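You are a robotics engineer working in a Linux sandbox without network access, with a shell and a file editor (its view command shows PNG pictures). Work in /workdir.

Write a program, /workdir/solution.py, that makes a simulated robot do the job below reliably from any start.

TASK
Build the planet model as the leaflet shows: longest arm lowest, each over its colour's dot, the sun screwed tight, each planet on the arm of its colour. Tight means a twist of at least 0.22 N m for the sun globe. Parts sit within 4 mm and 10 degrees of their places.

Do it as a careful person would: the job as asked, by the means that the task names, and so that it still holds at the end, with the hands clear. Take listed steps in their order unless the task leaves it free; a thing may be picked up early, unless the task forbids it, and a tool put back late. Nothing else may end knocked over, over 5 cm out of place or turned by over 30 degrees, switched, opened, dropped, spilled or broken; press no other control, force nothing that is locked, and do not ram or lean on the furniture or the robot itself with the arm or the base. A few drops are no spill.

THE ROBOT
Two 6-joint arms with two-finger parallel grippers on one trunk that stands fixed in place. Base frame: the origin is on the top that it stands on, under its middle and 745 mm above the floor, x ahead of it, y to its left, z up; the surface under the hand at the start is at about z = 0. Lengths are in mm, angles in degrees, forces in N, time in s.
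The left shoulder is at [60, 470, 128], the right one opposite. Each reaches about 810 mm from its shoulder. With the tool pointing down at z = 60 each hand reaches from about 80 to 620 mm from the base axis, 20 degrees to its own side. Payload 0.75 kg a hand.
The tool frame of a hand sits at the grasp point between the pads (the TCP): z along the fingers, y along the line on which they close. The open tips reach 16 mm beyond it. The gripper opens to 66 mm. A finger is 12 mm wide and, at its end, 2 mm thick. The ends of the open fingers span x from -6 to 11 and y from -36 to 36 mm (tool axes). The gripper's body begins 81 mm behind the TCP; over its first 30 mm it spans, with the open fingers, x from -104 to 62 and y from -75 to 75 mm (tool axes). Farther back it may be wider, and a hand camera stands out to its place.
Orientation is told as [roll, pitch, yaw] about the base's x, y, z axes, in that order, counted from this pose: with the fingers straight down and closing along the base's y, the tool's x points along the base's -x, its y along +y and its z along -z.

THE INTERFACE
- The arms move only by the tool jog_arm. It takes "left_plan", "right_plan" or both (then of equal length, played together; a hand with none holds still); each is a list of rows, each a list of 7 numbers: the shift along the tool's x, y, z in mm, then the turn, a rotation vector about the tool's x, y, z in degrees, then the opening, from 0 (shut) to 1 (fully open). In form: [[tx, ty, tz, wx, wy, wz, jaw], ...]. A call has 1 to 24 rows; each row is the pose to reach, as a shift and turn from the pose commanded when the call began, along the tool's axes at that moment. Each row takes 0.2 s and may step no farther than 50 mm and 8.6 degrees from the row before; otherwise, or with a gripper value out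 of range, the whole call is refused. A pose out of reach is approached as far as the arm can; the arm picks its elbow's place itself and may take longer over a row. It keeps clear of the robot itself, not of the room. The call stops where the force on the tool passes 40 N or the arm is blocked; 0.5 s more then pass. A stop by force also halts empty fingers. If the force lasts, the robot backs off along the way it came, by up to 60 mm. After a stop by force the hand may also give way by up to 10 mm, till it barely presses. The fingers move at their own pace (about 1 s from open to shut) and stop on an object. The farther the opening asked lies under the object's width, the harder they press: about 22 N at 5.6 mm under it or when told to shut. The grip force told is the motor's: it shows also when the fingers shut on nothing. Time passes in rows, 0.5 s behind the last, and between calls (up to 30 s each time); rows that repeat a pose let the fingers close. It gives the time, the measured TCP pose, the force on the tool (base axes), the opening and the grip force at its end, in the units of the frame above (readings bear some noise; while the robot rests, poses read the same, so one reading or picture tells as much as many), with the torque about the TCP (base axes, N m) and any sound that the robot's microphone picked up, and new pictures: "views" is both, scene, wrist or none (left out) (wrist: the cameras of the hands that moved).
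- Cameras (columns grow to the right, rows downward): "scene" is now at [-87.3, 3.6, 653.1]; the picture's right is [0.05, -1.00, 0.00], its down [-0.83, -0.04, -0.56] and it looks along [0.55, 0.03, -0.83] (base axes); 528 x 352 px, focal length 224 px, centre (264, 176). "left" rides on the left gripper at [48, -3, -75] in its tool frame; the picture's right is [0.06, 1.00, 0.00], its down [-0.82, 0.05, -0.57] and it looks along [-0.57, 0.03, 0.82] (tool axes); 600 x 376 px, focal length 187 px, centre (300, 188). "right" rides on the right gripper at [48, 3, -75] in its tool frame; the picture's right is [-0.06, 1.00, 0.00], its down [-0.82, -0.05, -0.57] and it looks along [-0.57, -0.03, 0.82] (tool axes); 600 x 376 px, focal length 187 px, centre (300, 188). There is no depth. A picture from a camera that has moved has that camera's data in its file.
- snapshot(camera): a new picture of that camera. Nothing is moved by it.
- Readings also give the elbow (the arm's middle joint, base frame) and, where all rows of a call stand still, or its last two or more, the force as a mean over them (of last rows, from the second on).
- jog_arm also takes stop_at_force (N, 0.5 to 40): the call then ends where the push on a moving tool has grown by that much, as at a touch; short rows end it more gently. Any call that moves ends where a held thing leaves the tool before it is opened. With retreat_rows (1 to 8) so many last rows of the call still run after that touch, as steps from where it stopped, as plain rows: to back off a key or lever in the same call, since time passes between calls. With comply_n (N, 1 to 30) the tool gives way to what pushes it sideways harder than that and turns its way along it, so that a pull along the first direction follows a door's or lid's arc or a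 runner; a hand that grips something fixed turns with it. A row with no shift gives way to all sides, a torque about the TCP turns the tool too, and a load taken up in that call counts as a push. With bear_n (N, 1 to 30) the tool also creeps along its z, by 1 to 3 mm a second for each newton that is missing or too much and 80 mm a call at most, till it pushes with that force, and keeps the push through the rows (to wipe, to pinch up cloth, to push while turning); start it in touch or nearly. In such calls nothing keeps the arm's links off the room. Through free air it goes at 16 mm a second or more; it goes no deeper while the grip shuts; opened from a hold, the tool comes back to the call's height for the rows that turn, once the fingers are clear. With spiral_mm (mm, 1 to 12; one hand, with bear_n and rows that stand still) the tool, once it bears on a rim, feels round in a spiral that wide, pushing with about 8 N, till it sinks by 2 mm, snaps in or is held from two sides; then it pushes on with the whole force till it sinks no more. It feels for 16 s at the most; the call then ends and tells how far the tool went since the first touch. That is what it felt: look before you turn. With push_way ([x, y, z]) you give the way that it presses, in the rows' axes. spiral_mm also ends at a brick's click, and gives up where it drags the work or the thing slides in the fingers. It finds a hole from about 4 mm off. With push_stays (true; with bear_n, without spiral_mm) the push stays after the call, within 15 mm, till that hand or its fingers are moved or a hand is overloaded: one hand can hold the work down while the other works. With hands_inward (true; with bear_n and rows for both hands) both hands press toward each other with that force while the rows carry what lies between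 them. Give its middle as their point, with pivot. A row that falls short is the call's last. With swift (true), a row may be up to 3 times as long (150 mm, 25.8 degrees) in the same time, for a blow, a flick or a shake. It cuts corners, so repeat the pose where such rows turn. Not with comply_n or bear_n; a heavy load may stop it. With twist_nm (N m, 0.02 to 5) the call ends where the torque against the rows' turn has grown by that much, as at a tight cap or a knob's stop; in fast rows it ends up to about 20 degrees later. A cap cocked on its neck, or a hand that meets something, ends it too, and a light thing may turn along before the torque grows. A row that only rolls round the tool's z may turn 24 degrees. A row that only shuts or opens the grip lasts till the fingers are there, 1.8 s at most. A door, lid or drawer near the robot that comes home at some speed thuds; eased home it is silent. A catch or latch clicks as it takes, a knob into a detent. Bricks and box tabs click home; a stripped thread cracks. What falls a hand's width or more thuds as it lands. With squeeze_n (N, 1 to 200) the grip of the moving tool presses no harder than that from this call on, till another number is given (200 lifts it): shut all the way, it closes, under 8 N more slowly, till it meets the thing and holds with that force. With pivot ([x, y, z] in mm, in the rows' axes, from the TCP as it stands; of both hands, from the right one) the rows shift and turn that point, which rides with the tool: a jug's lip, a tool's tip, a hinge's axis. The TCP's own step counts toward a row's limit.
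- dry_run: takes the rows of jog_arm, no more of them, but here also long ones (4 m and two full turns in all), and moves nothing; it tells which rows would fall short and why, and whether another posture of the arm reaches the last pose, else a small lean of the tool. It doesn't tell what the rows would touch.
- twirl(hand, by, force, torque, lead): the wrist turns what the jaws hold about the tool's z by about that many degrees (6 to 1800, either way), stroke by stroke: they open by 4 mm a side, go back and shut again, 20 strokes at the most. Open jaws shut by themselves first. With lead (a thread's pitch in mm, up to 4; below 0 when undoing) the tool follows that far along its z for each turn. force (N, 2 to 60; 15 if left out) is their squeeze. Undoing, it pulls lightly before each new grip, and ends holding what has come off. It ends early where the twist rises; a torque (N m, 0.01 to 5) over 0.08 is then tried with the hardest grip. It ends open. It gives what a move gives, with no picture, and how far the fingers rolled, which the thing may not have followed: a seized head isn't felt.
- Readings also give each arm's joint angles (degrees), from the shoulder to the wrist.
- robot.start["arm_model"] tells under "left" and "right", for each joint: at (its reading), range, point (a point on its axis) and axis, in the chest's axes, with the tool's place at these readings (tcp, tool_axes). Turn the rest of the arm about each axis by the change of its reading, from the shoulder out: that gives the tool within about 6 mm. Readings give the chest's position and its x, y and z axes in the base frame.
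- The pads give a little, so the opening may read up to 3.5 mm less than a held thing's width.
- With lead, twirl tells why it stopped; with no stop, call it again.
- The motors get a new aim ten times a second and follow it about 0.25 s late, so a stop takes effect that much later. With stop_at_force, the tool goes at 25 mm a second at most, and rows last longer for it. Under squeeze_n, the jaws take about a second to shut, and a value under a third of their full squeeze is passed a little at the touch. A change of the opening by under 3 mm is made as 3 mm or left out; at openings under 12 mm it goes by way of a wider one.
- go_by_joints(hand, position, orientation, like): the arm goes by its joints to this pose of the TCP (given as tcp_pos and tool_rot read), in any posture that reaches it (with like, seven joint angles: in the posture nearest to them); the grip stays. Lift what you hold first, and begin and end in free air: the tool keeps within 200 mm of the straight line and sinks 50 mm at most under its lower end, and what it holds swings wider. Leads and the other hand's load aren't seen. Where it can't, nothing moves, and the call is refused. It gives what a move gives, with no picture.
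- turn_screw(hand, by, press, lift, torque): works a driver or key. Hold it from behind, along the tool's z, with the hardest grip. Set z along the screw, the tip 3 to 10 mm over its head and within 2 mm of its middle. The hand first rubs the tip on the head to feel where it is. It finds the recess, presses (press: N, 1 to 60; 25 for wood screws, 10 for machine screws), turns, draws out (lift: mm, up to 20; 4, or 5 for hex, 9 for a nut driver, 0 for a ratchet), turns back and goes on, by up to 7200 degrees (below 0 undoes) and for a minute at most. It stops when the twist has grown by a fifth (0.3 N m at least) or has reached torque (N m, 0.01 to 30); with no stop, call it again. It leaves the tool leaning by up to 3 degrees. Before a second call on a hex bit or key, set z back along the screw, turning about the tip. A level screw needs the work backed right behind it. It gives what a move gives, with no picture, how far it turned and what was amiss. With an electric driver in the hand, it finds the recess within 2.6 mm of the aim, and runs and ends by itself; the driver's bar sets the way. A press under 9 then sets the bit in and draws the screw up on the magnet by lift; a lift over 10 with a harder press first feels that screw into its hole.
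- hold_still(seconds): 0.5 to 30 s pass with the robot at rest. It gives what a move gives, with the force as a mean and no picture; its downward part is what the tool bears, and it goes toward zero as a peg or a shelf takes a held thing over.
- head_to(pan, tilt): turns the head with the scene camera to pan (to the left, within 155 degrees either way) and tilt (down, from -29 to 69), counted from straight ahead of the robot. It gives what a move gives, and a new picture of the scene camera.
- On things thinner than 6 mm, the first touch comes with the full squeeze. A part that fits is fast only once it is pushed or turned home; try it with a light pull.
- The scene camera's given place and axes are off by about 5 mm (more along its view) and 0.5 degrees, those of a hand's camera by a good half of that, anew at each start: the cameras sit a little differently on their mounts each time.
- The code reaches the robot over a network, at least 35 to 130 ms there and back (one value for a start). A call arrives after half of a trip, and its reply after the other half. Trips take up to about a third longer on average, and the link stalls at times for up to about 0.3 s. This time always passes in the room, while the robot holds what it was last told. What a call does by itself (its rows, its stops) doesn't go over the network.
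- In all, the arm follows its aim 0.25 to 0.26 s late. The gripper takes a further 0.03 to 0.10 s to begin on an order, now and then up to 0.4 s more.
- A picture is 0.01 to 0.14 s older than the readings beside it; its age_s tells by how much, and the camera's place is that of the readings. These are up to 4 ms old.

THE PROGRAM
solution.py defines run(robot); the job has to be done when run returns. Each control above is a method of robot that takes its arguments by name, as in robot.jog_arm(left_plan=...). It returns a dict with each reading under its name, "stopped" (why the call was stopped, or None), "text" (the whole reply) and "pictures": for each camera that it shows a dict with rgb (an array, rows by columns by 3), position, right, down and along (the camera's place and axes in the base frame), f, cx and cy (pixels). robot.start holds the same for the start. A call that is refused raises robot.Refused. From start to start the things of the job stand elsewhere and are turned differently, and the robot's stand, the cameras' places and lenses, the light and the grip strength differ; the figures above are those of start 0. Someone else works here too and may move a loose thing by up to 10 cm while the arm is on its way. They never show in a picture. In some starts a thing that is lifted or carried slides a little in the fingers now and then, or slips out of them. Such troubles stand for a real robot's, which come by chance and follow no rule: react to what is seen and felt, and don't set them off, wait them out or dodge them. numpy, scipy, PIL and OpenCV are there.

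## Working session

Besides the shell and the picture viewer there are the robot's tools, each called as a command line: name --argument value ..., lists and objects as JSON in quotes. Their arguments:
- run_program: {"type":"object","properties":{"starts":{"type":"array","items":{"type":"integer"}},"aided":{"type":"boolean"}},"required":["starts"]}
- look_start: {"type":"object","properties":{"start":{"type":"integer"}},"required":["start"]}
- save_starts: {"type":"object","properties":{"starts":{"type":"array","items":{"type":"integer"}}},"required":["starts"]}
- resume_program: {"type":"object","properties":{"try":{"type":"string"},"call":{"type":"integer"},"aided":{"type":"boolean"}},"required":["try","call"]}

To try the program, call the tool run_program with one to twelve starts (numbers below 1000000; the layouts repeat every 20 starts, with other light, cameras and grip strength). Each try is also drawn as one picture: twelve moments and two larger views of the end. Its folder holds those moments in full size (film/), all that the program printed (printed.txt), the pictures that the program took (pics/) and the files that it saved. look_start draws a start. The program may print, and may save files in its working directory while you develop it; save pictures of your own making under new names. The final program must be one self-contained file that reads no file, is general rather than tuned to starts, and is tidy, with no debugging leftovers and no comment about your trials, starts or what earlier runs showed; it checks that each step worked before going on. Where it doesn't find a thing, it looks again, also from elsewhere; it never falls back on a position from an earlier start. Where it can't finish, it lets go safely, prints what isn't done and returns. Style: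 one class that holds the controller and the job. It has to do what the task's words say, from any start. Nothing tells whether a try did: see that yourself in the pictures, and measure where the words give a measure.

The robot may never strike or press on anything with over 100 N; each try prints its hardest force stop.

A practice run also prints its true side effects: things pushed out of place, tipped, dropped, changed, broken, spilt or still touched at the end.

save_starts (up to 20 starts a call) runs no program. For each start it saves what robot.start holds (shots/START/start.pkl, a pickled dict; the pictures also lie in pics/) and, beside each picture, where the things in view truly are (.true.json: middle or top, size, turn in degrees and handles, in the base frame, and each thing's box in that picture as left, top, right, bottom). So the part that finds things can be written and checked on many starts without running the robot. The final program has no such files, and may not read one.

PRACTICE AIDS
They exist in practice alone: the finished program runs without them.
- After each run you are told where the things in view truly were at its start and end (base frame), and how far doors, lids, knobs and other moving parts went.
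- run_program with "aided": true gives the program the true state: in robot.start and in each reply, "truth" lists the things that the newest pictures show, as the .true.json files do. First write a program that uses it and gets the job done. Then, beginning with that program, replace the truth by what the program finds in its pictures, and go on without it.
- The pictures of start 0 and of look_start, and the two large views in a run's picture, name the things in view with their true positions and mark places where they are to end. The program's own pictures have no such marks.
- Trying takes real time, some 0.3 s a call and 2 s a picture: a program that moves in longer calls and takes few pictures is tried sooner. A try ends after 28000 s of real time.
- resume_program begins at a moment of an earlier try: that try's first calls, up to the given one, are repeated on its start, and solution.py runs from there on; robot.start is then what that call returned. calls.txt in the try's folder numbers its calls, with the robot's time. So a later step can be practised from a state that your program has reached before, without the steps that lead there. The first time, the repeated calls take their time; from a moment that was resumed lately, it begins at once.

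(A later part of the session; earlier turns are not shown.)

```bash
cd /workdir; wc -l src/*.py; cat src/00_head.py src/10_motion.py
```

```text
   269 src/00_head.py
   286 src/10_motion.py
   223 src/20_camera.py
   353 src/30_parts.py
   313 src/40_plan.py
   307 src/50_job.py
    68 src/60_mount.py
   168 src/70_globes.py
   166 src/80_main.py
  2153 total
"""Builds the planet model: eight arms on the post, the sun on top, a planet on each arm.

Lengths are in mm and angles in degrees. Poses are 4 x 4 matrices.
"""
import re
from contextlib import suppress
from itertools import product

import cv2
import numpy as np
from numpy.linalg import inv, norm
from scipy import ndimage
from scipy.optimize import least_squares
from scipy.spatial.transform import Rotation

UP = np.array([0.0, 0.0, 1.0])
# the spread of three values that a fit is to leave alone
FIXED = (0.01, 0.01, 0.01)
JOINTS = [0, 1, 3, 4, 5, 6]
# how far each joint misses its aim when it is nudged
JOINT_SCATTER = np.array([0.06, 0.12, 0.15, 0.1, 0.12, 0.12])
SHOULDER = {"left": np.array([60.0, 470.0, 128.0]), "right": np.array([60.0, -470.0, 128.0])}
# within this distance of a shoulder or the mast, the hand may meet the robot's own body
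NEAR_BODY = 215.0
# sections of a finger in the tool's axes: z, from x, to x, from y, to y (y from the pad outward)
FINGER = [(16, -2, 9, 0, 1.5), (-48, -26, 28, 2, 26), (-81, -21, 21, 2, 27)]
# the outline of an open finger's end as the hand's camera sees it, and the x at which the pads grip best
FINGERTIP = np.array([[-8.4, 33, -24], [-1.65, 33, 16], [8.65, 33, 16], [14.55, 39.8, -8]])
FINGERTIPS, PAD_MIDDLE = np.array([FINGERTIP, FINGERTIP[::-1] * [1, -1, 1]]), 2.0
# the gripper as boxes (from, to) in the tool's axes, mirrored in y; the first five ride with the fingers
GRIPPER = np.array([
    [[-3, 0, 8], [9.5, 4, 16]], [[-6, 0, 0], [12, 6, 8]], [[-11, 0, -16], [16, 12, 0]], [[-19, 0, -32], [22, 19, -16]],
    [[-26, 0, -81], [28, 27, -32]], [[-22, 0, -105], [22, 75, -81]], [[20, 0, -95], [62, 14, -72]],
    [[-110, 0, -135], [-20, 28, -90]], [[-42, 0, -240], [42, 42, -100]]], float)
# turn of the view, its slant from the vertical, its distance, and the sideways tip of the hand
CALIBRATION_VIEWS = [(0, 30, 330, 0), (-55, 25, 300, 10), (-100, 15, 270, -8), (-30, 45, 330, -15),
                     (0, 15, 260, 0), (35, 45, 330, 15), (100, 15, 270, 8), (55, 25, 300, -10)]

DISC_RADIUS, DISC_TOP = 100.0, 18.0
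HEX_TOP, POST_TOP = 102.0, 119.0
BOARD_TOP, HOLDER_TOP = 8.0, 22.0
# half the size of the kit's two boards, the holders on the globes' board and the hubs' places on the arms' board
BOARD = np.array([150.0, 120.0])
HOLDERS = np.array([[x, y, HOLDER_TOP] for x in (-100, 0, 100) for y in (-80, 0, 80)])
SLOTS = {"yellow": (-129, -87), "purple": (-129, -29), "orange": (-129, 29), "teal": (-129, 87),
         "blue": (129, -87), "grey": (129, -29), "red": (129, 29), "white": (129, 87)}
DOT_RADIUS = 8.8
# colour: (direction on the disc, distance of the dot from the post, colour of the dot)
DOTS = {
    "purple": (0, 86, (60, 45, 120)), "teal": (180, 86, (55, 140, 135)),
    "yellow": (120, 86, (160, 140, 50)), "orange": (300, 86, (165, 95, 45)),
    "red": (60, 86, (150, 45, 35)), "blue": (240, 86, (35, 80, 150)),
    "white": (0, 62, (170, 165, 150)), "grey": (180, 62, (100, 95, 90)),
}

# colour: (distance from the hub to the cup, height of the cup's rim), lowest arm first
ARMS = {"purple": (156, 94.8), "teal": (140, 83.6), "yellow": (124, 72.5), "orange": (108, 61.3),
        "red": (92, 50.2), "blue": (79, 39.0), "white": (66, 27.9), "grey": (53, 16.7)}
HUB_RADIUS, HUB_HEIGHT, HUB_FLATS, BORE_RADIUS = 13.9, 11.0, 24.2, 7.08
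CUP_RADIUS, CUP_HEIGHT = 5.75, 14.0
# colour: radius
GLOBES = {"purple": 13.5, "teal": 14.0, "yellow": 16.4, "orange": 19.5, "red": 8.9, "blue": 11.45, "white": 10.9,
          "grey": 7.95, "sun": 24.0}
PEG_LENGTH, NECK_LENGTH, NECK_RADIUS, RING_RADIUS = 12.0, 14.9, 11.3, 27.0
# the wrist's stroke in screwing, and the twist (N m) that the sun is tightened to
STROKE, TWIST = 280.0, 0.33
# how far from its arm's direction the hand may stand off a planet's cup, to keep clear of the sun
APPROACH = {"grey": 45, "white": 95, "blue": 105}
BASE, SUN = ("base", "dark"), ("globe", "sun")
PLANETS = [("globe", colour) for colour in reversed(ARMS)]
HANDS = {"arm": "left", "globe": "right"}
PARTS = [("arm", colour) for colour in ARMS] + [SUN] + PLANETS
# material: (hue, its spread, least saturation), with the disc's white dot as neutral
HUES = {"purple": (82, 11, 0.55), "teal": (178, 16, 0.35), "yellow": (-83.5, 5, 0.55), "orange": (-57, 8, 0.55),
        "red": (-11, 15, 0.5), "blue": (135, 16, 0.5), "brass": (-72, 17, 0.65), "sun": (-77.5, 7, 1.45),
        "green": (180, 40, 0.4)}
RIMS = ("rim", "far rim")
# the globes that aren't of one colour, and their colours
SKINS = {"red": "mars", "blue": "earth"}
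MARKINGS = {"mars": ["red", "white"], "earth": ["blue", "white", "green"]}


def rot(vector):
    """Rotation matrix of a rotation vector."""
    return cv2.Rodrigues(np.radians(np.asarray(vector, float)))[0]


def rotvec(matrix):
    """Rotation vector of a rotation matrix."""
    m = matrix[:3, :3]
    v = np.array([m[2, 1] - m[1, 2], m[0, 2] - m[2, 0], m[1, 0] - m[0, 1]]) / 2
    if np.trace(m) < -0.9:
        return np.degrees(cv2.Rodrigues(np.ascontiguousarray(m))[0].ravel())
    return np.degrees(v * np.arctan2(norm(v), (np.trace(m) - 1) / 2) / max(norm(v), 1e-12))


def frame(place=(0, 0, 0), turn=(0, 0, 0)):
    """Pose from a place and a rotation vector or matrix."""
    pose = np.eye(4)
    pose[:3, :3] = rot(turn) if np.ndim(turn) == 1 else turn
    pose[:3, 3] = place
    return pose


def nudge(six):
    return frame(six[:3], six[3:6])


def apply(pose, points):
    return np.asarray(points, float) @ pose[:3, :3].T + pose[:3, 3]


def unit(vectors):
    vectors = np.asarray(vectors, float)
    return vectors / np.maximum(norm(vectors, axis=-1, keepdims=True), 1e-9)


def heading(angle):
    angle = np.radians(angle)
    return np.stack([np.cos(angle), np.sin(angle), 0 * angle], -1)


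def azimuth(vector):
    return np.degrees(np.arctan2(vector[1], vector[0]))


def wrap(angle):
    return (angle + 180) % 360 - 180


def tool_turn(direction, lean):
    """Fingers down, then tipped toward `direction` by `lean`; the hand's camera trails behind."""
    return rot([0, 0, direction]) @ rot([0, -lean, 0]) @ np.diag([-1.0, 1.0, -1.0])


def soft(value, width):
    """A smooth step from 0 to 1 at value 0."""
    return 0.5 + 0.5 * np.tanh(value / width)


def across(direction):
    """Two unit vectors at right angles to a direction, or to each of many."""
    first = unit(np.cross(direction, [0.36, 0.48, -0.8]) + 1e-7)
    return np.stack([first, unit(np.cross(direction, first))], -2)


def pointed(pose, axis):
    """A pose after the smallest turn about its origin that takes its z to this axis."""
    pivot = np.cross(pose[:3, 2], axis) + 1e-9 * pose[:3, 0]
    angle = np.degrees(np.arctan2(norm(pivot), pose[:3, 2] @ axis))
    return frame(pose[:3, 3], rot(unit(pivot) * angle) @ pose[:3, :3])


def tilt(pose):
    return np.degrees(np.arccos(np.clip(pose[2, 2], -1, 1)))


def circle(radius, height=0.0, count=24):
    return heading(np.arange(count) * 360 / count) * radius + UP * height


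def solids_of(part):
    """A part as convex solids (material, corners, radius of a ball); an earlier one hides a later one.

    A rim is a sharp edge on a hub's top, a far rim the one that shows through its bore.
    An arm's origin is under its hub, with x toward its cup. A globe's is its centre, with its peg down.
    """
    kind, colour = part

    def rod(material, radius, low, high, x=0.0, count=24):
        return material, np.vstack([circle(radius, low, count), circle(radius, high, count)]) + [x, 0, 0], 0

    if kind == "base":
        return [("dot " + name, heading(angle) * distance + circle(DOT_RADIUS, DISC_TOP, 36), 0)
                for name, (angle, distance, _) in DOTS.items()]
    if kind == "arm":
        reach, height = ARMS[colour]
        bar = np.array([[x, y, z] for x in (10, reach + 3.7) for y in (-3.6, 3.6) for z in (0, 3)])
        bore = heading(np.arange(30, 360, 60.0)) * BORE_RADIUS
        return [("cup hole", circle(3.2, height) + [reach, 0, 0], 0),
                rod(colour, CUP_RADIUS, height - CUP_HEIGHT, height, reach), rod("brass", 2, 3, height - 13, reach, 12),
                ("rim", bore + UP * HUB_HEIGHT, 0), ("far rim", bore, 0),
                ("rim", circle(HUB_RADIUS, HUB_HEIGHT, 36), 0), rod("brass", HUB_RADIUS, 0, HUB_HEIGHT, count=36),
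                (colour, bar, 0)]
    radius = GLOBES[colour]
    ball = (SKINS.get(colour, colour), np.zeros((1, 3)), radius)
    if colour == "sun":
        return [("brass", *ball[1:]), rod("brass", NECK_RADIUS, -radius - NECK_LENGTH, 0)]
    tip = -radius - PEG_LENGTH
    peg = ("brass", np.vstack([circle(3, -radius), circle(3, tip + 1), circle(2.2, tip)]), 0)
    if colour != "yellow":
        return [ball, peg]
    dome = [circle(radius * np.cos(angle), radius * np.sin(angle), 36) for angle in np.radians(np.arange(3, 90, 8))]
    return [(colour, np.vstack(dome), 0), rod(None, RING_RADIUS, -0.8, 0.8, count=36), ball, peg]


def screens_of(part, pose):
    """A part's solids at a pose, as things that only hide others."""
    return [(None, apply(pose, corners), radius)
            for material, corners, radius in solids_of(part) if material not in RIMS]


def spheres_of(part):
    """A part as rows of spheres (x, y, z, radius), in the same frame as its solids."""
    kind, colour = part
    if kind == "base":
        groups = [(np.linspace([0, 0, 25], [0, 0, 98], 10), 7), ([[0, 0, 108], [0, 0, POST_TOP - 4.5]], 4.5)]
    elif kind == "arm":
        reach, height = ARMS[colour]
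        groups = [(circle(8.5, 5.5, 6), 5.5), (np.linspace([17, 0, 0.5], [reach, 0, 0.5], reach // 7), 3.5),
                  (np.linspace([reach, 0, 3], [reach, 0, height - 13], int(height // 7)), 3),
                  ([[reach, 0, height - 9], [reach, 0, height - 5]], 6.5)]
    else:
        radius = GLOBES[colour]
        groups = [([[0, 0, 0]], radius), (-UP * np.array([[radius + 3], [radius + 9]]), 3)]
        groups += {"yellow": [(circle(RING_RADIUS - 2.5, 0, 24), 2.5)],
                   "sun": [(circle(NECK_RADIUS - 4, 4 - radius - NECK_LENGTH, 8), 4)]}.get(colour, [])
    return np.vstack([np.c_[points, np.full(len(points), radius)] for points, radius in groups])


def placed(part, pose):
    spheres = spheres_of(part)
    return np.c_[apply(pose, spheres[:, :3]), spheres[:, 3]]


def lowest(part, pose):
    """Height of a part's lowest point."""
    return min(apply(pose, corners)[:, 2].min() - radius for _, corners, radius in solids_of(part))


def foot_of(colour):
    """The end of a globe's peg or neck, in its own frame."""
    return -UP * (GLOBES[colour] + (NECK_LENGTH if colour == "sun" else PEG_LENGTH))


def slant_of(axis):
    """How far a held globe's foot is turned toward the hand's camera, for its axis in the tool's frame."""
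    return np.degrees(np.arctan2(-axis[0], -axis[2]))


def least_slant(colour):
    """The slant from which the hand's camera sees a held globe's foot."""
    return {"sun": 19.0, "yellow": 35.0}.get(colour, 3 + 1.3 * GLOBES[colour])


def backed(tool, distance):
    return tool @ frame([0, 0, -distance])


def wrist_of(hand, tool):
    """Where the wrist is for a tool pose, counted from the shoulder."""
    return tool[:3, 3] - 200 * tool[:3, 2] - SHOULDER[hand]


def raised(pose, height):
    return frame(UP * height) @ pose


def name_of(part):
    return "the sun" if part == SUN else f"the {part[1]} {part[0]}"


class Trouble(Exception):
    """A step could not be done."""


class PlanetModelBuilder:
    """The controller of both arms and the job that it does."""

    def __init__(self, robot):
        self.robot = robot
        self.reading = robot.start
        self.chain, self.mount, self.first_angles, self.errors, self.white = {}, {}, {}, {}, {}
        self.command, self.jaw, self.drag = {}, {}, {}
        self.base, self.lost_base, self.leeway = None, False, 24.0
        # loose parts in the room's frame, mounted parts in the base's frame, each hand's part in its tool's frame
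        self.loose, self.mounted, self.held = {}, {}, {}
        self.boards, self.failed_grips, self.trouble, self.failures = {}, [], None, 0
        self.ready, self.tight = False, False
        # how many pictures in a row have failed to show the held part well
        self.unseen = 0
        for hand in SHOULDER:
            model = robot.start["arm_model"][hand]
            chest = np.array([0.0, 0.0, SHOULDER[hand][2]])
            axes = unit(np.array(model["axis"])[JOINTS])
            left, _, right = np.linalg.svd(np.array(model["tool_axes"]).T)
            tool = frame(model["tcp"] + chest, left @ right)
            self.chain[hand] = (np.array(model["at"])[JOINTS], np.array(model["point"])[JOINTS] + chest,
                                axes, tool, np.array(model["range"])[JOINTS])
            self.mount[hand] = inv(tool) @ self.stated_camera(robot.start["pictures"][hand])
            # the joints' offsets (6), the arm's shift (3) and the camera's offset on its mount (6)
            self.errors[hand] = np.zeros(15)
            self.first_angles[hand] = self.command[hand] = self.joints(hand)
            self.jaw[hand] = 1.0
            self.drag[hand] = np.zeros((2, 6))

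    # ------------------------------------------------------------------ kinematics

    def forward(self, hand, angles, jacobian=False):
        """Tool pose as the robot reckons it and, if asked, its change per degree of each joint."""
        rest, points, axes, tool, _ = self.chain[hand]
        pose, lines = np.eye(4), []
        for point, axis, angle in zip(points, axes, angles - rest):
            lines.append((pose[:3, :3] @ point + pose[:3, 3], pose[:3, :3] @ axis))
            turn = rot(axis * angle)
            pose = pose @ frame(point - turn @ point, turn)
        pose = pose @ tool
        if not jacobian:
            return pose
        points, axes = np.array(lines).transpose(1, 0, 2)
        return pose, np.vstack([np.radians(np.cross(axes, pose[:3, 3] - points)).T, axes.T])

    def inverse(self, hand, pose, seed):
        """Joint angles near `seed` for which the robot reckons this pose; None if there are none."""
        angles = np.array(seed, float)
        for _ in range(25):
            now, jacobian = self.forward(hand, angles, True)
            error = np.r_[pose[:3, 3] - now[:3, 3], rotvec(pose[:3, :3] @ now[:3, :3].T)]
            if abs(error).max() < 1e-3:
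                return angles
            step = np.linalg.lstsq(jacobian, error, rcond=1e-6)[0]
            angles += step * min(1.0, 30 / abs(step).max())
        return None

    def true_pose(self, hand, angles, errors=None):
        """Where the tool truly is at these joint readings."""
        errors = self.errors[hand] if errors is None else errors
        return frame(errors[6:9]) @ self.forward(hand, angles + errors[:6])

    def true_angles(self, hand, pose, seed):
        """Joint readings near `seed` at which the tool truly has this pose, or None."""
        errors = self.errors[hand]
        angles = self.inverse(hand, frame(-errors[6:9]) @ pose, seed + errors[:6])
        return None if angles is None else angles - errors[:6]

    def posture(self, hand, pose, margin=6.0):
        """Joint readings for a true pose, elbow up and clear of the limits; None if it is out of reach."""
        wrist = wrist_of(hand, pose)
        if not (100 < norm(wrist[:2]) and norm(wrist) < 601 - 2 * margin):
            return None
        axes, limits = self.chain[hand][2], self.chain[hand][4]
        seed = np.array([azimuth(wrist) * axes[0, 2], 0, 90, 0, 80, 0])
        straight, jacobian = self.forward(hand, seed, True)
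        left = straight[:3, :3].T @ pose[:3, :3]
        seed[5] = azimuth([left[0, 0] + left[1, 1], left[1, 0] - left[0, 1]]) * (jacobian[3:, 5] @ straight[:3, 2])
        angles = self.true_angles(hand, pose, seed)
        if angles is None:
            return None
        angles = wrap(angles)
        inside = (angles > limits[:, 0] + margin) & (angles < limits[:, 1] - margin)
        return angles if inside.all() and angles[4] > 12 and abs(angles[3]) < 75 else None

    def needed_posture(self, hand, pose, margin=1.0):
        """Joint readings for a pose that the hand has to reach."""
        angles = self.posture(hand, pose, margin)
        if angles is None:
            raise Trouble(f"the {hand} hand can't reach {np.round(pose[:3, 3])}")
        return angles

    def joints(self, hand):
        """Joint readings, refined by the finer reading of the tool's pose."""
        roll, pitch, yaw = self.reading[hand + "_tool_rot"]
        turn = rot([0, 0, yaw]) @ rot([0, pitch, 0]) @ rot([roll, 0, 0]) @ tool_turn(0, 0)
        coarse = np.array(self.reading[hand + "_joint angles"])[JOINTS]
        fine = self.inverse(hand, frame(self.reading[hand + "_tcp_pos"], turn), coarse)
        return coarse if fine is None else fine

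    def tool(self, hand):
        return self.true_pose(hand, self.joints(hand))

    def opening(self, hand):
        return self.reading[hand + "_gripper_width"]

    # ------------------------------------------------------------------ motion

    def dead_band(self, hand, angles):
        """How far a joint's command must lead it to move it down (first row) or up (second row)."""
        pose, jacobian = self.forward(hand, angles, True)
        weight = -np.degrees(jacobian[2] + np.cross(jacobian[3:].T, np.radians(-120 * pose[:3, 2]))[:, 2]) / 1000
        low = [-0.19, min(-5.7 * weight[1], -0.5), -0.9, -0.12 - 5 * weight[3], -0.22 - 6 * weight[4], -0.2]
        high = [0.16, 0.35 - 1.35 * weight[1], 0.15, 0.14 - 5 * weight[3], 0.22 - 6 * weight[4], 0.18]
        return np.array([low, high]) + self.drag[hand]

    def send(self, hand, commands, look=False, **options):
        """Plays a list of joint commands as rows of jog_arm; with `look`, returns the hand's picture at the end."""
        rows, last = [], self.command[hand]
        for angles in commands:
            for count in range(1, 200):
                poses = [self.forward(hand, each) for each in np.linspace(last, angles, count + 1)]
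                steps = [inv(start) @ end for start, end in zip(poses, poses[1:])]
                short = all(norm(step[:3, 3]) < 46 and norm(rotvec(step)) < 8 for step in steps)
                if short and abs(angles - last).max() < 20 * count:
                    break
            rows += list(np.linspace(last, angles, count + 1)[1:])
            last = angles
        while rows:
            size = -(-len(rows) // -(-len(rows) // 22))
            batch, rows = rows[:size], rows[size:]
            origin = inv(self.forward(hand, self.command[hand]))
            steps = [origin @ self.forward(hand, angles) for angles in batch]
            plan = [[*map(float, step[:3, 3]), *map(float, rotvec(step)), float(self.jaw[hand])] for step in steps]
            views = "wrist" if look and not rows else "none"
            self.reading = self.robot.jog_arm(**{hand + "_plan": plan}, views=views, **options)
            self.command[hand] = batch[-1]
            reason = self.reading["stopped"] or ("out of reach" in self.reading["text"] and "out of reach")
            if reason:
                self.take_command()
                raise Trouble(f"the {hand} hand was stopped: {reason}")
        return self.view(hand) if look else None

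    def take_command(self):
        """Gives both hands an absolute order to stay where they are, so that their commands are known exactly."""
        for hand in SHOULDER:
            angles = self.joints(hand)
            angles = angles + self.dead_band(hand, angles).mean(0)
            pose = self.forward(hand, angles)
            turn = Rotation.from_matrix(pose[:3, :3] @ tool_turn(0, 0)).as_euler("xyz", degrees=True)
            with suppress(self.robot.Refused):
                self.reading = self.robot.go_by_joints(hand=hand, position=pose[:3, 3].tolist(),
                                                       orientation=turn.tolist(), like=np.insert(angles, 2, 0).tolist())
            self.command[hand] = angles

    def follow(self, hand, path, look=False, rest=0):
        """Takes the joints along a path, leading each one by its friction, and lets them rest for some rows."""
        now = self.joints(hand)
        lead, commands = self.command[hand] - now, []
        for index, angles in enumerate(path):
            low, high = self.dead_band(hand, angles)
            change = angles - now
            moving, before = abs(change) > 0.015, lead
            lead = np.where(moving, np.where(change > 0, high, low), np.clip(lead, low + 0.05, high - 0.05))
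            if index == 0 and abs(lead - before).max() > 0.7:
                commands += [now + before + (lead - before) * share for share in (0.45, 0.8)]
            now = np.where(moving, angles, now)
            commands.append(now + lead)
        return self.send(hand, commands + commands[-1:] * rest, look)

    def swing(self, hand, start, goal):
        """A path of small steps that is straight in the joints' angles."""
        way = np.array([self.forward(hand, angles)[:3, 3] for angles in np.linspace(start, goal, 6)])
        turn = norm(rotvec(inv(self.forward(hand, start)) @ self.forward(hand, goal)))
        count = int(max(norm(np.diff(way, axis=0), axis=1).sum() / 30, abs(goal - start).max() / 7, turn / 6.5)) + 1
        return list(np.linspace(start, goal, count + 1)[1:])

    def above(self, hand, angles, height):
        """Joint readings with the tool that much higher, drawn in or out as far as its reach demands."""
        pose = raised(self.true_pose(hand, angles), height)
        inward = unit((SHOULDER[hand] - pose[:3, 3]) * [1, 1, 0])
        for shift in (0, 15, -15, 30, -30, 50, -50, 75, 100, 130):
            found = self.posture(hand, frame(inward * shift) @ pose, 2.0)
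            if found is not None and abs(found - angles).max() < 90:
                return found
        return angles

    def exit_from(self, hand, angles, level):
        """Waypoints from a pose up to a level and out of the robot's own way, where the hand can turn freely."""
        pose = self.true_pose(hand, angles)
        way = [angles, self.above(hand, angles, level - pose[2, 3]) if level > pose[2, 3] + 5 else angles]
        pose = self.true_pose(hand, way[-1])
        outward = (pose[:3, 3] - SHOULDER[hand]) * [1, 1, 0]
        if norm(outward) >= NEAR_BODY:
            return way
        outside = self.posture(hand, frame(unit(outward) * NEAR_BODY - outward) @ pose, 2.0)
        return way if outside is None else way + [outside]

    def travel(self, hand, pose, look=False):
        """Goes to a pose through free air, rising on the way as far as the things in the room demand."""
        goal, now = self.needed_posture(hand, pose, 2.0), self.joints(hand)
        obstacles, best = self.obstacles(), (-np.inf, None)
        for level in (0, 130, 160, 190, 220, 250, 290):
            way = self.exit_from(hand, now, level) + self.exit_from(hand, goal, level)[::-1]
            legs = [self.swing(hand, start, end) for start, end in zip(way, way[1:])]
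            passage = sum(legs[1:-1], way[1:2])
            room = min(self.room(hand, self.true_pose(hand, angles), obstacles) for angles in passage)
            if room > best[0] + 2:
                best = (room, sum(legs, []))
            if room > 18:
                break
        path = [now]
        for angles in best[1]:
            path += [angles] if abs(angles - path[-1]).max() > 1e-6 else []
        ending = [goal + (path[max(len(path) - 2, 0)] - goal) * share for share in (0.4, 0.1, 0)]
        return self.follow(hand, path[1:-1] + ending, look, rest=1)

    def hover(self, hand, pose, height):
        """Goes to a place above a pose, or as nearly above it as the arm reaches."""
        self.travel(hand, self.true_pose(hand, self.above(hand, self.needed_posture(hand, pose), height)))

    def glide(self, hand, pose, step, rest=0):
        """Goes to a pose in a straight line, `step` mm a row."""
        start, angles = self.tool(hand), self.joints(hand)
        shift, turn = pose[:3, 3] - start[:3, 3], rotvec(pose[:3, :3] @ start[:3, :3].T)
        count = int(max(norm(shift) / step, norm(turn) / min(6, step))) + 1
        shares = np.linspace(0, 1, count + 1)[1:]
        if norm(shift) / count > 3:
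            shares = np.r_[shares[:-1], 1 - 0.4 / count, 1 - 0.12 / count, 1]
        path = []
        for share in shares:
            between = frame(start[:3, 3] + shift * share, rot(turn * share) @ start[:3, :3])
            angles = self.true_angles(hand, between, angles)
            if angles is None:
                raise Trouble(f"the {hand} hand can't reach {np.round(pose[:3, 3])}")
            path.append(angles)
        self.follow(hand, path, rest=rest)

    def point_jacobian(self, hand, point):
        """Change of a point of the tool, and of the tool's turn, per degree of each joint."""
        tool, jacobian = self.forward(hand, self.joints(hand) + self.errors[hand][:6], True)
        jacobian[:3] += np.radians(np.cross(jacobian[3:].T, tool[:3, :3] @ np.asarray(point, float))).T
        return jacobian

    def settle(self, hand, pose, point=(0, 0, 0), within=0.35, height=1.5, turn=1.0, tries=6):
        """Nudges the sticky joints until a point of the tool lies where `pose` puts it."""
        scale = np.array([1 / within, 1 / within, 1 / height, 1 / turn, 1 / turn, 1 / turn])
        for attempt in range(tries + 1):
            now, tool = self.joints(hand), self.tool(hand)
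            error = np.r_[apply(pose, point) - apply(tool, point), rotvec(pose[:3, :3] @ tool[:3, :3].T)]
            if attempt == tries or max(norm((error * scale)[:2]), abs(error * scale)[2:].max()) < 1 + 0.07 * attempt:
                break
            jacobian = self.point_jacobian(hand, point) * scale[:, None]
            best = (np.inf, None)
            for free in np.array(np.meshgrid(*[[False, True]] * 6)).reshape(6, -1).T[1:]:
                change = np.zeros(6)
                change[free] = np.linalg.lstsq(jacobian[:, free], error * scale, rcond=None)[0]
                scatter = (norm(jacobian, axis=0) * JOINT_SCATTER)[free]
                cost = norm(jacobian @ change - error * scale) ** 2 + 0.4 * norm(scatter) ** 2
                best = min(best, (cost, change), key=lambda pair: pair[0])
            self.follow(hand, [now + best[1]])
            self.learn_drag(hand, now, best[1])

    def learn_drag(self, hand, before, wanted):
        """Corrects the dead band by what a small free move of the joints fell short or overshot."""
        missed = wanted - (self.joints(hand) - before)
        for joint in np.nonzero(abs(wanted) > 0.015)[0]:
            side = int(wanted[joint] > 0)
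            self.drag[hand][side, joint] += np.clip(0.25 * missed[joint], -0.06, 0.06)
        self.drag[hand] = np.clip(self.drag[hand], -0.3, 0.3)

    def sink(self, hand, depth, point=(0, 0, 0), step=1.0):
        """Lowers a point of the tool by the shoulder alone, which leaves it in line."""
        now, slope = self.joints(hand), self.point_jacobian(hand, point)[2, 1]
        self.follow(hand, np.linspace(now, now - np.eye(6)[1] * depth / slope, int(abs(depth) / step) + 2)[1:])

    def grip(self, hand, opening, **options):
        """Sets the fingers' opening in mm and returns what they reached."""
        self.jaw[hand] = float(np.clip(opening / 66, 0, 1))
        self.send(hand, [self.command[hand]] * 2, **options)
        return self.opening(hand)

    def note(self, *words):
        pass

    def checkpoint(self, part):
        pass
```

```bash
cd /workdir; cat src/20_camera.py
```

```text
    # ------------------------------------------------------------------ cameras

    @staticmethod
    def stated_camera(picture):
        left, _, right = np.linalg.svd(np.array([picture["right"], picture["down"], picture["along"]]).T)
        return frame(picture["position"], left @ right)

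    def view(self, camera):
        """The newest picture of a camera, with the joint readings that go with it."""
        picture = self.reading["pictures"][camera]
        view = {"camera": camera, "image": picture["rgb"].astype(np.float32), "f": picture["f"],
                "middle": np.array([picture["cx"], picture["cy"]]) - 0.5, "pose": self.stated_camera(picture)}
        if camera != "scene":
            view["angles"] = self.inverse(camera, view["pose"] @ inv(self.mount[camera]), self.joints(camera))
            view["width"] = self.opening(camera)
            self.place_view(view)
        return view

    def place_view(self, view):
        hand = view["camera"]
        view["tool"] = self.true_pose(hand, view["angles"])
        view["pose"] = view["tool"] @ self.mount[hand] @ nudge(self.errors[hand][9:])

    def look(self, camera):
        self.reading = {**self.reading, **self.robot.snapshot(camera=camera)}
        return self.view(camera)

    @staticmethod
    def project(view, points):
        local = (np.asarray(points) - view["pose"][:3, 3]) @ view["pose"][:3, :3]
        return local[..., :2] / np.maximum(local[..., 2:], 1.0) * view["f"] + view["middle"]

    @staticmethod
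    def sample(image, pixels):
        """Values of a picture at sub-pixel places; NaN outside it."""
        flat = pixels.reshape(-1, 2)[:, ::-1].T
        layers = image.reshape(image.shape[:2] + (-1,))
        values = [ndimage.map_coordinates(layers[..., i], flat, order=1, cval=np.nan) for i in range(layers.shape[2])]
        return np.stack(values, -1).reshape(pixels.shape[:-1] + image.shape[2:])

    # ------------------------------------------------------------------ the base

    @staticmethod
    def dot_places():
        return np.array([heading(angle) * radius + UP * DISC_TOP for angle, radius, _ in DOTS.values()])

    def search_base(self, view, near, span):
        """Rough pose of the base within `span` of a place, by its dark disc and its ring of dots."""
        cell, half = 2.0, span + 110
        grid = np.mgrid[-half:half:cell, -half:half:cell]
        points = np.stack([near[0] + grid[1], near[1] + grid[0], np.full_like(grid[0], DISC_TOP)], -1)
        plan = cv2.GaussianBlur(np.nan_to_num(self.sample(view["image"], self.project(view, points))), (0, 0), 1.2)
        red, blue, top = plan[..., 0], plan[..., 2], plan.max(2)
        navy = (blue > red * 1.15 + 1) & (top < 95) & (blue > 16)
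        wood = (red > blue * 1.2) & (top > 45)
        if navy.sum() < 500:
            return None
        radius = np.hypot(*np.mgrid[-55:56, -55:56]) * cell
        disc = cv2.filter2D(np.float32(navy - 1.5 * wood), -1, np.float32(radius < 97), borderType=0)
        disc += cv2.filter2D(np.float32(1.0 * wood - navy), -1, np.float32(radius > 101), borderType=0)
        row, column = np.unravel_index(disc.argmax(), disc.shape)
        ground = np.median(plan[navy], 0)
        shade = plan / (plan.sum(2, keepdims=True) + 1e-3)
        bright = np.clip(norm(plan - ground, axis=2) / 40, 0, 1) * (top > 1.3 * ground.max())
        around = cv2.blur(np.float32(navy), (15, 15))
        maps = [np.pad(cv2.dilate(np.float32(bright * np.minimum(around * 3, 1) * np.exp(
            -(norm(shade - np.array(colour) / sum(colour), axis=2) / 0.1) ** 2)), np.ones((3, 3))), 60)
            for _, _, colour in DOTS.values()]
        best = (0, None)
        for angle in range(0, 360, 2):
            cells = np.round(self.dot_places() @ rot([0, 0, angle]).T / cell).astype(int)
            cells += [column + 50, row + 50, 0]
            score = sum(likeness[y:y + 21, x:x + 21] for likeness, (x, y, _) in zip(maps, cells))
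            score = cv2.GaussianBlur(score, (0, 0), 1)
            if score.max() > best[0]:
                y, x = np.unravel_index(score.argmax(), score.shape)
                place = [near[0] - half + (column + x - 10) * cell, near[1] - half + (row + y - 10) * cell, 0]
                best = (score.max(), frame(place, [0, 0, angle]))
        return best[1] if best[0] > 1.5 else None

    def find_dot(self, view, base, middle, reach):
        """The pixel of a dot's middle, searched within `reach` of where `base` puts it; NaN if it doesn't show."""
        spokes = heading(np.arange(0, 360, 15.0))
        radii = np.arange(DOT_RADIUS - reach, DOT_RADIUS + reach, 0.25)
        basis, every, missing = np.c_[spokes[:, :2], np.ones(len(spokes))], np.arange(len(spokes)), np.full(2, np.nan)
        for _ in range(2):
            points = apply(base, middle + radii[:, None] * spokes[:, None])
            lines = self.sample(view["image"], self.project(view, points))
            if np.isnan(lines).any():
                return missing
            inner = np.median(lines[:, :3].reshape(-1, 3), 0)
            outer = np.median(lines[:, -8:-4].reshape(-1, 3), 0)
            share = (lines - outer) @ (inner - outer) / (norm(inner - outer) ** 2 + 1e-6)
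            edge = np.argmax(share < 0.5, 1)
            good = (edge > 2) & (edge < len(radii) - 7) & (norm(inner - outer) > 20)
            edge = np.clip(edge, 1, len(radii) - 7)
            good &= norm(lines[every, edge + 6] - outer, axis=1) < 0.3 * norm(inner - outer)
            if good.sum() < 10:
                return missing
            before, after = share[every, edge - 1], share[every, edge]
            found = radii[edge] - 0.25 * (0.5 - after) / (before - after + 1e-9)
            for _ in range(3):
                x, y, radius = np.linalg.lstsq(basis[good], found[good], rcond=None)[0]
                miss = abs(found - basis @ [x, y, radius])
                good &= miss < max(0.35, 2.5 * np.median(miss[good]))
            middle = middle + [x, y, 0]
        clear = good.sum() >= 14 and abs(radius - DOT_RADIUS) < 0.9
        return self.project(view, apply(base, middle)) if clear else missing

    def sight_base(self, view, guess):
        """Fits the base to the dots in one picture; returns its pose, the dots' indices and their pixels, or None."""
        def misses(six, dots, pixels):
            seen = self.project(view, apply(guess @ nudge(six), dots)) - pixels
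            return np.r_[seen.ravel(), six * [0.002, 0.002, 0.007, 0.02, 0.02, 0.002]]

        pose, places = guess, self.dot_places()
        for reach in (7, 5, 4):
            found = np.array([self.find_dot(view, pose, middle, reach) for middle in places])
            shown = np.nonzero(np.isfinite(found[:, 0]))[0]
            if len(shown) < 3:
                return None
            fit = least_squares(misses, np.zeros(6), loss="soft_l1", f_scale=0.2, args=(places[shown], found[shown]))
            pose = guess @ nudge(fit.x)
        shown = shown[norm(fit.fun[:-6].reshape(-1, 2), axis=1) < 0.5]
        return (pose, shown, found[shown]) if len(shown) >= 4 else None

    def find_fingertips(self, views):
        """Pixels of the open fingers' corners, which stand dark against all that passes behind them."""
        light = np.percentile([view["image"].mean(2) for view in views], 75, axis=0) ** 2
        view = {**views[0], "pose": self.mount[views[0]["camera"]]}
        points = np.linspace(FINGERTIPS[:, :-1], FINGERTIPS[:, 1:], 12)[2:-2]
        normals = unit(np.diff(self.project(view, FINGERTIPS), axis=1))[..., ::-1] * [1, -1]
        normals *= np.sign((normals[0, 0] * (view["middle"] - self.project(view, FINGERTIP[0]))).sum())

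        def pixels(guesses, places):
            cameras = [view["pose"] @ frame(guess[:3], [0, 0, guess[3]]) for guess in guesses]
            return np.array([self.project({**view, "pose": camera}, places) for camera in cameras])

        def contrast(guesses, gap):
            lines = pixels(guesses, points)
            step = self.sample(light, lines + gap * normals) - self.sample(light, lines - gap * normals)
            return step.mean((1, 2, 3))

        guess = np.zeros(4)
        for gap, spread in ((5, 1.0), (2, 0.3), (1, 0.1)):
            guess = self.climb(lambda trials: contrast(trials, gap), guess, np.array([2.5, 2.5, 5, 1]) * spread)[0]
        return pixels([guess], FINGERTIPS)[0]

    def solve_calibration(self, hand, sightings, fingertips):
        """Fits the arm's errors and the base's places to the dots and fingertips as they were seen.

        Returns the cost, the errors and the base's last place.
        """
        guesses = {sighting["stand"]: sighting["base"] for sighting in sightings}
        spread = np.r_[0.6, 0.6, 0.6, 3, 3, 3, 15, 15, 15, 3, 3, 4, 0.35, 0.35, 0.35, np.full(3 * len(guesses), 80)]
        first = self.forward(hand, self.first_angles[hand])

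        def base_of(values, stand):
            x, y, yaw = values[15 + 3 * stand:][:3]
            return frame(guesses[stand][:3, 3] * [1, 1, 0] + [x, y, 0], [0, 0, azimuth(guesses[stand][:3, 0]) + yaw])

        def misses(values):
            out = [values / spread, (self.true_pose(hand, self.first_angles[hand], values) - first)[:3, 3] / 3]
            mount = self.mount[hand] @ nudge(values[9:15])
            out.append((self.project({**sightings[0], "pose": mount}, FINGERTIPS) - fingertips).ravel() / 0.4)
            for sighting in sightings:
                pose = self.true_pose(hand, sighting["angles"], values) @ mount
                dots = apply(base_of(values, sighting["stand"]), self.dot_places()[sighting["dots"]])
                out.append((self.project({**sighting, "pose": pose}, dots) - sighting["pixels"]).ravel() / 0.2)
            return np.concatenate(out)

        start = np.r_[self.errors[hand], np.zeros(3 * len(guesses))]
        fit = least_squares(misses, least_squares(misses, start, x_scale=spread, max_nfev=6).x,
                            loss="soft_l1", f_scale=2.0, x_scale=spread, max_nfev=8)
        return 2 * fit.cost, fit.x[:15], base_of(fit.x, sightings[-1]["stand"])

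    def park(self, hand):
        self.travel(hand, frame([330, np.sign(SHOULDER[hand][1]) * 420, 290], tool_turn(0, 0)))

    def calibrate(self, hand, fingertips):
        """Looks at the base from several sides and postures to learn where the hand and its camera truly are."""
        sightings, cost = [], 0.0
        for turn, slant, distance, tip in CALIBRATION_VIEWS:
            middle = self.base[:3, 3]
            direction = azimuth(middle - SHOULDER[hand]) + turn
            eye = middle + distance * (UP * np.cos(np.radians(slant)) - heading(direction) * np.sin(np.radians(slant)))
            for back in range(0, 200, 20):
                place = eye - back * unit((middle - SHOULDER[hand]) * [1, 1, 0])
                sight = unit(middle - place)
                side = unit(np.cross(sight, heading(direction)))
                aim = frame(place, np.c_[-side, np.cross(sight, -side), sight]) @ frame(turn=[-18, 0, 0])
                pose = aim @ frame(turn=[0, 0, tip]) @ inv(self.mount[hand])
                if self.posture(hand, pose) is not None:
                    break
            else:
                continue
            view = self.travel(hand, pose, look=True)
            sightings, cost = self.add_sighting(view, sightings, cost, fingertips)
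        if len(sightings) < 4:
            raise Trouble(f"the {hand} camera doesn't see the base")
        self.white[hand] = np.nanmedian([sighting["white"] for sighting in sightings], 0)

    def add_sighting(self, view, sightings, cost, fingertips):
        """Takes a picture of the base into the calibration, allowing that the base may have been moved."""
        hand, rough = view["camera"], self.search_base(view, self.base[:3, 3], 140)
        seen = None if rough is None else self.sight_base(view, rough)
        if seen is None:
            self.note("no sighting", hand)
            return sightings, cost
        colours = dict(zip(seen[1], self.sample(cv2.blur(view["image"], (3, 3)), seen[2])))
        new = {**view, "image": None, "base": seen[0], "dots": seen[1], "pixels": seen[2],
               "white": colours.get(list(DOTS).index("white"), np.full(3, np.nan))}
        stand = sightings[-1]["stand"] if sightings else 0
        choices = [sightings + [{**new, "stand": stand}]]
        fits = [self.solve_calibration(hand, choices[0], fingertips)]
        if sightings and fits[0][0] > cost + 80:
            choices.append(sightings + [{**new, "stand": stand + 1}])
            fits.append(self.solve_calibration(hand, choices[1], fingertips))
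        pick = int(len(fits) > 1 and fits[1][0] < fits[0][0] - 60)
        cost, self.errors[hand], self.base = fits[pick]
        self.note("sighting", hand, len(seen[1]), [round(fit[0]) for fit in fits], self.base[:2, 3], self.errors[hand])
        return choices[pick], cost
```

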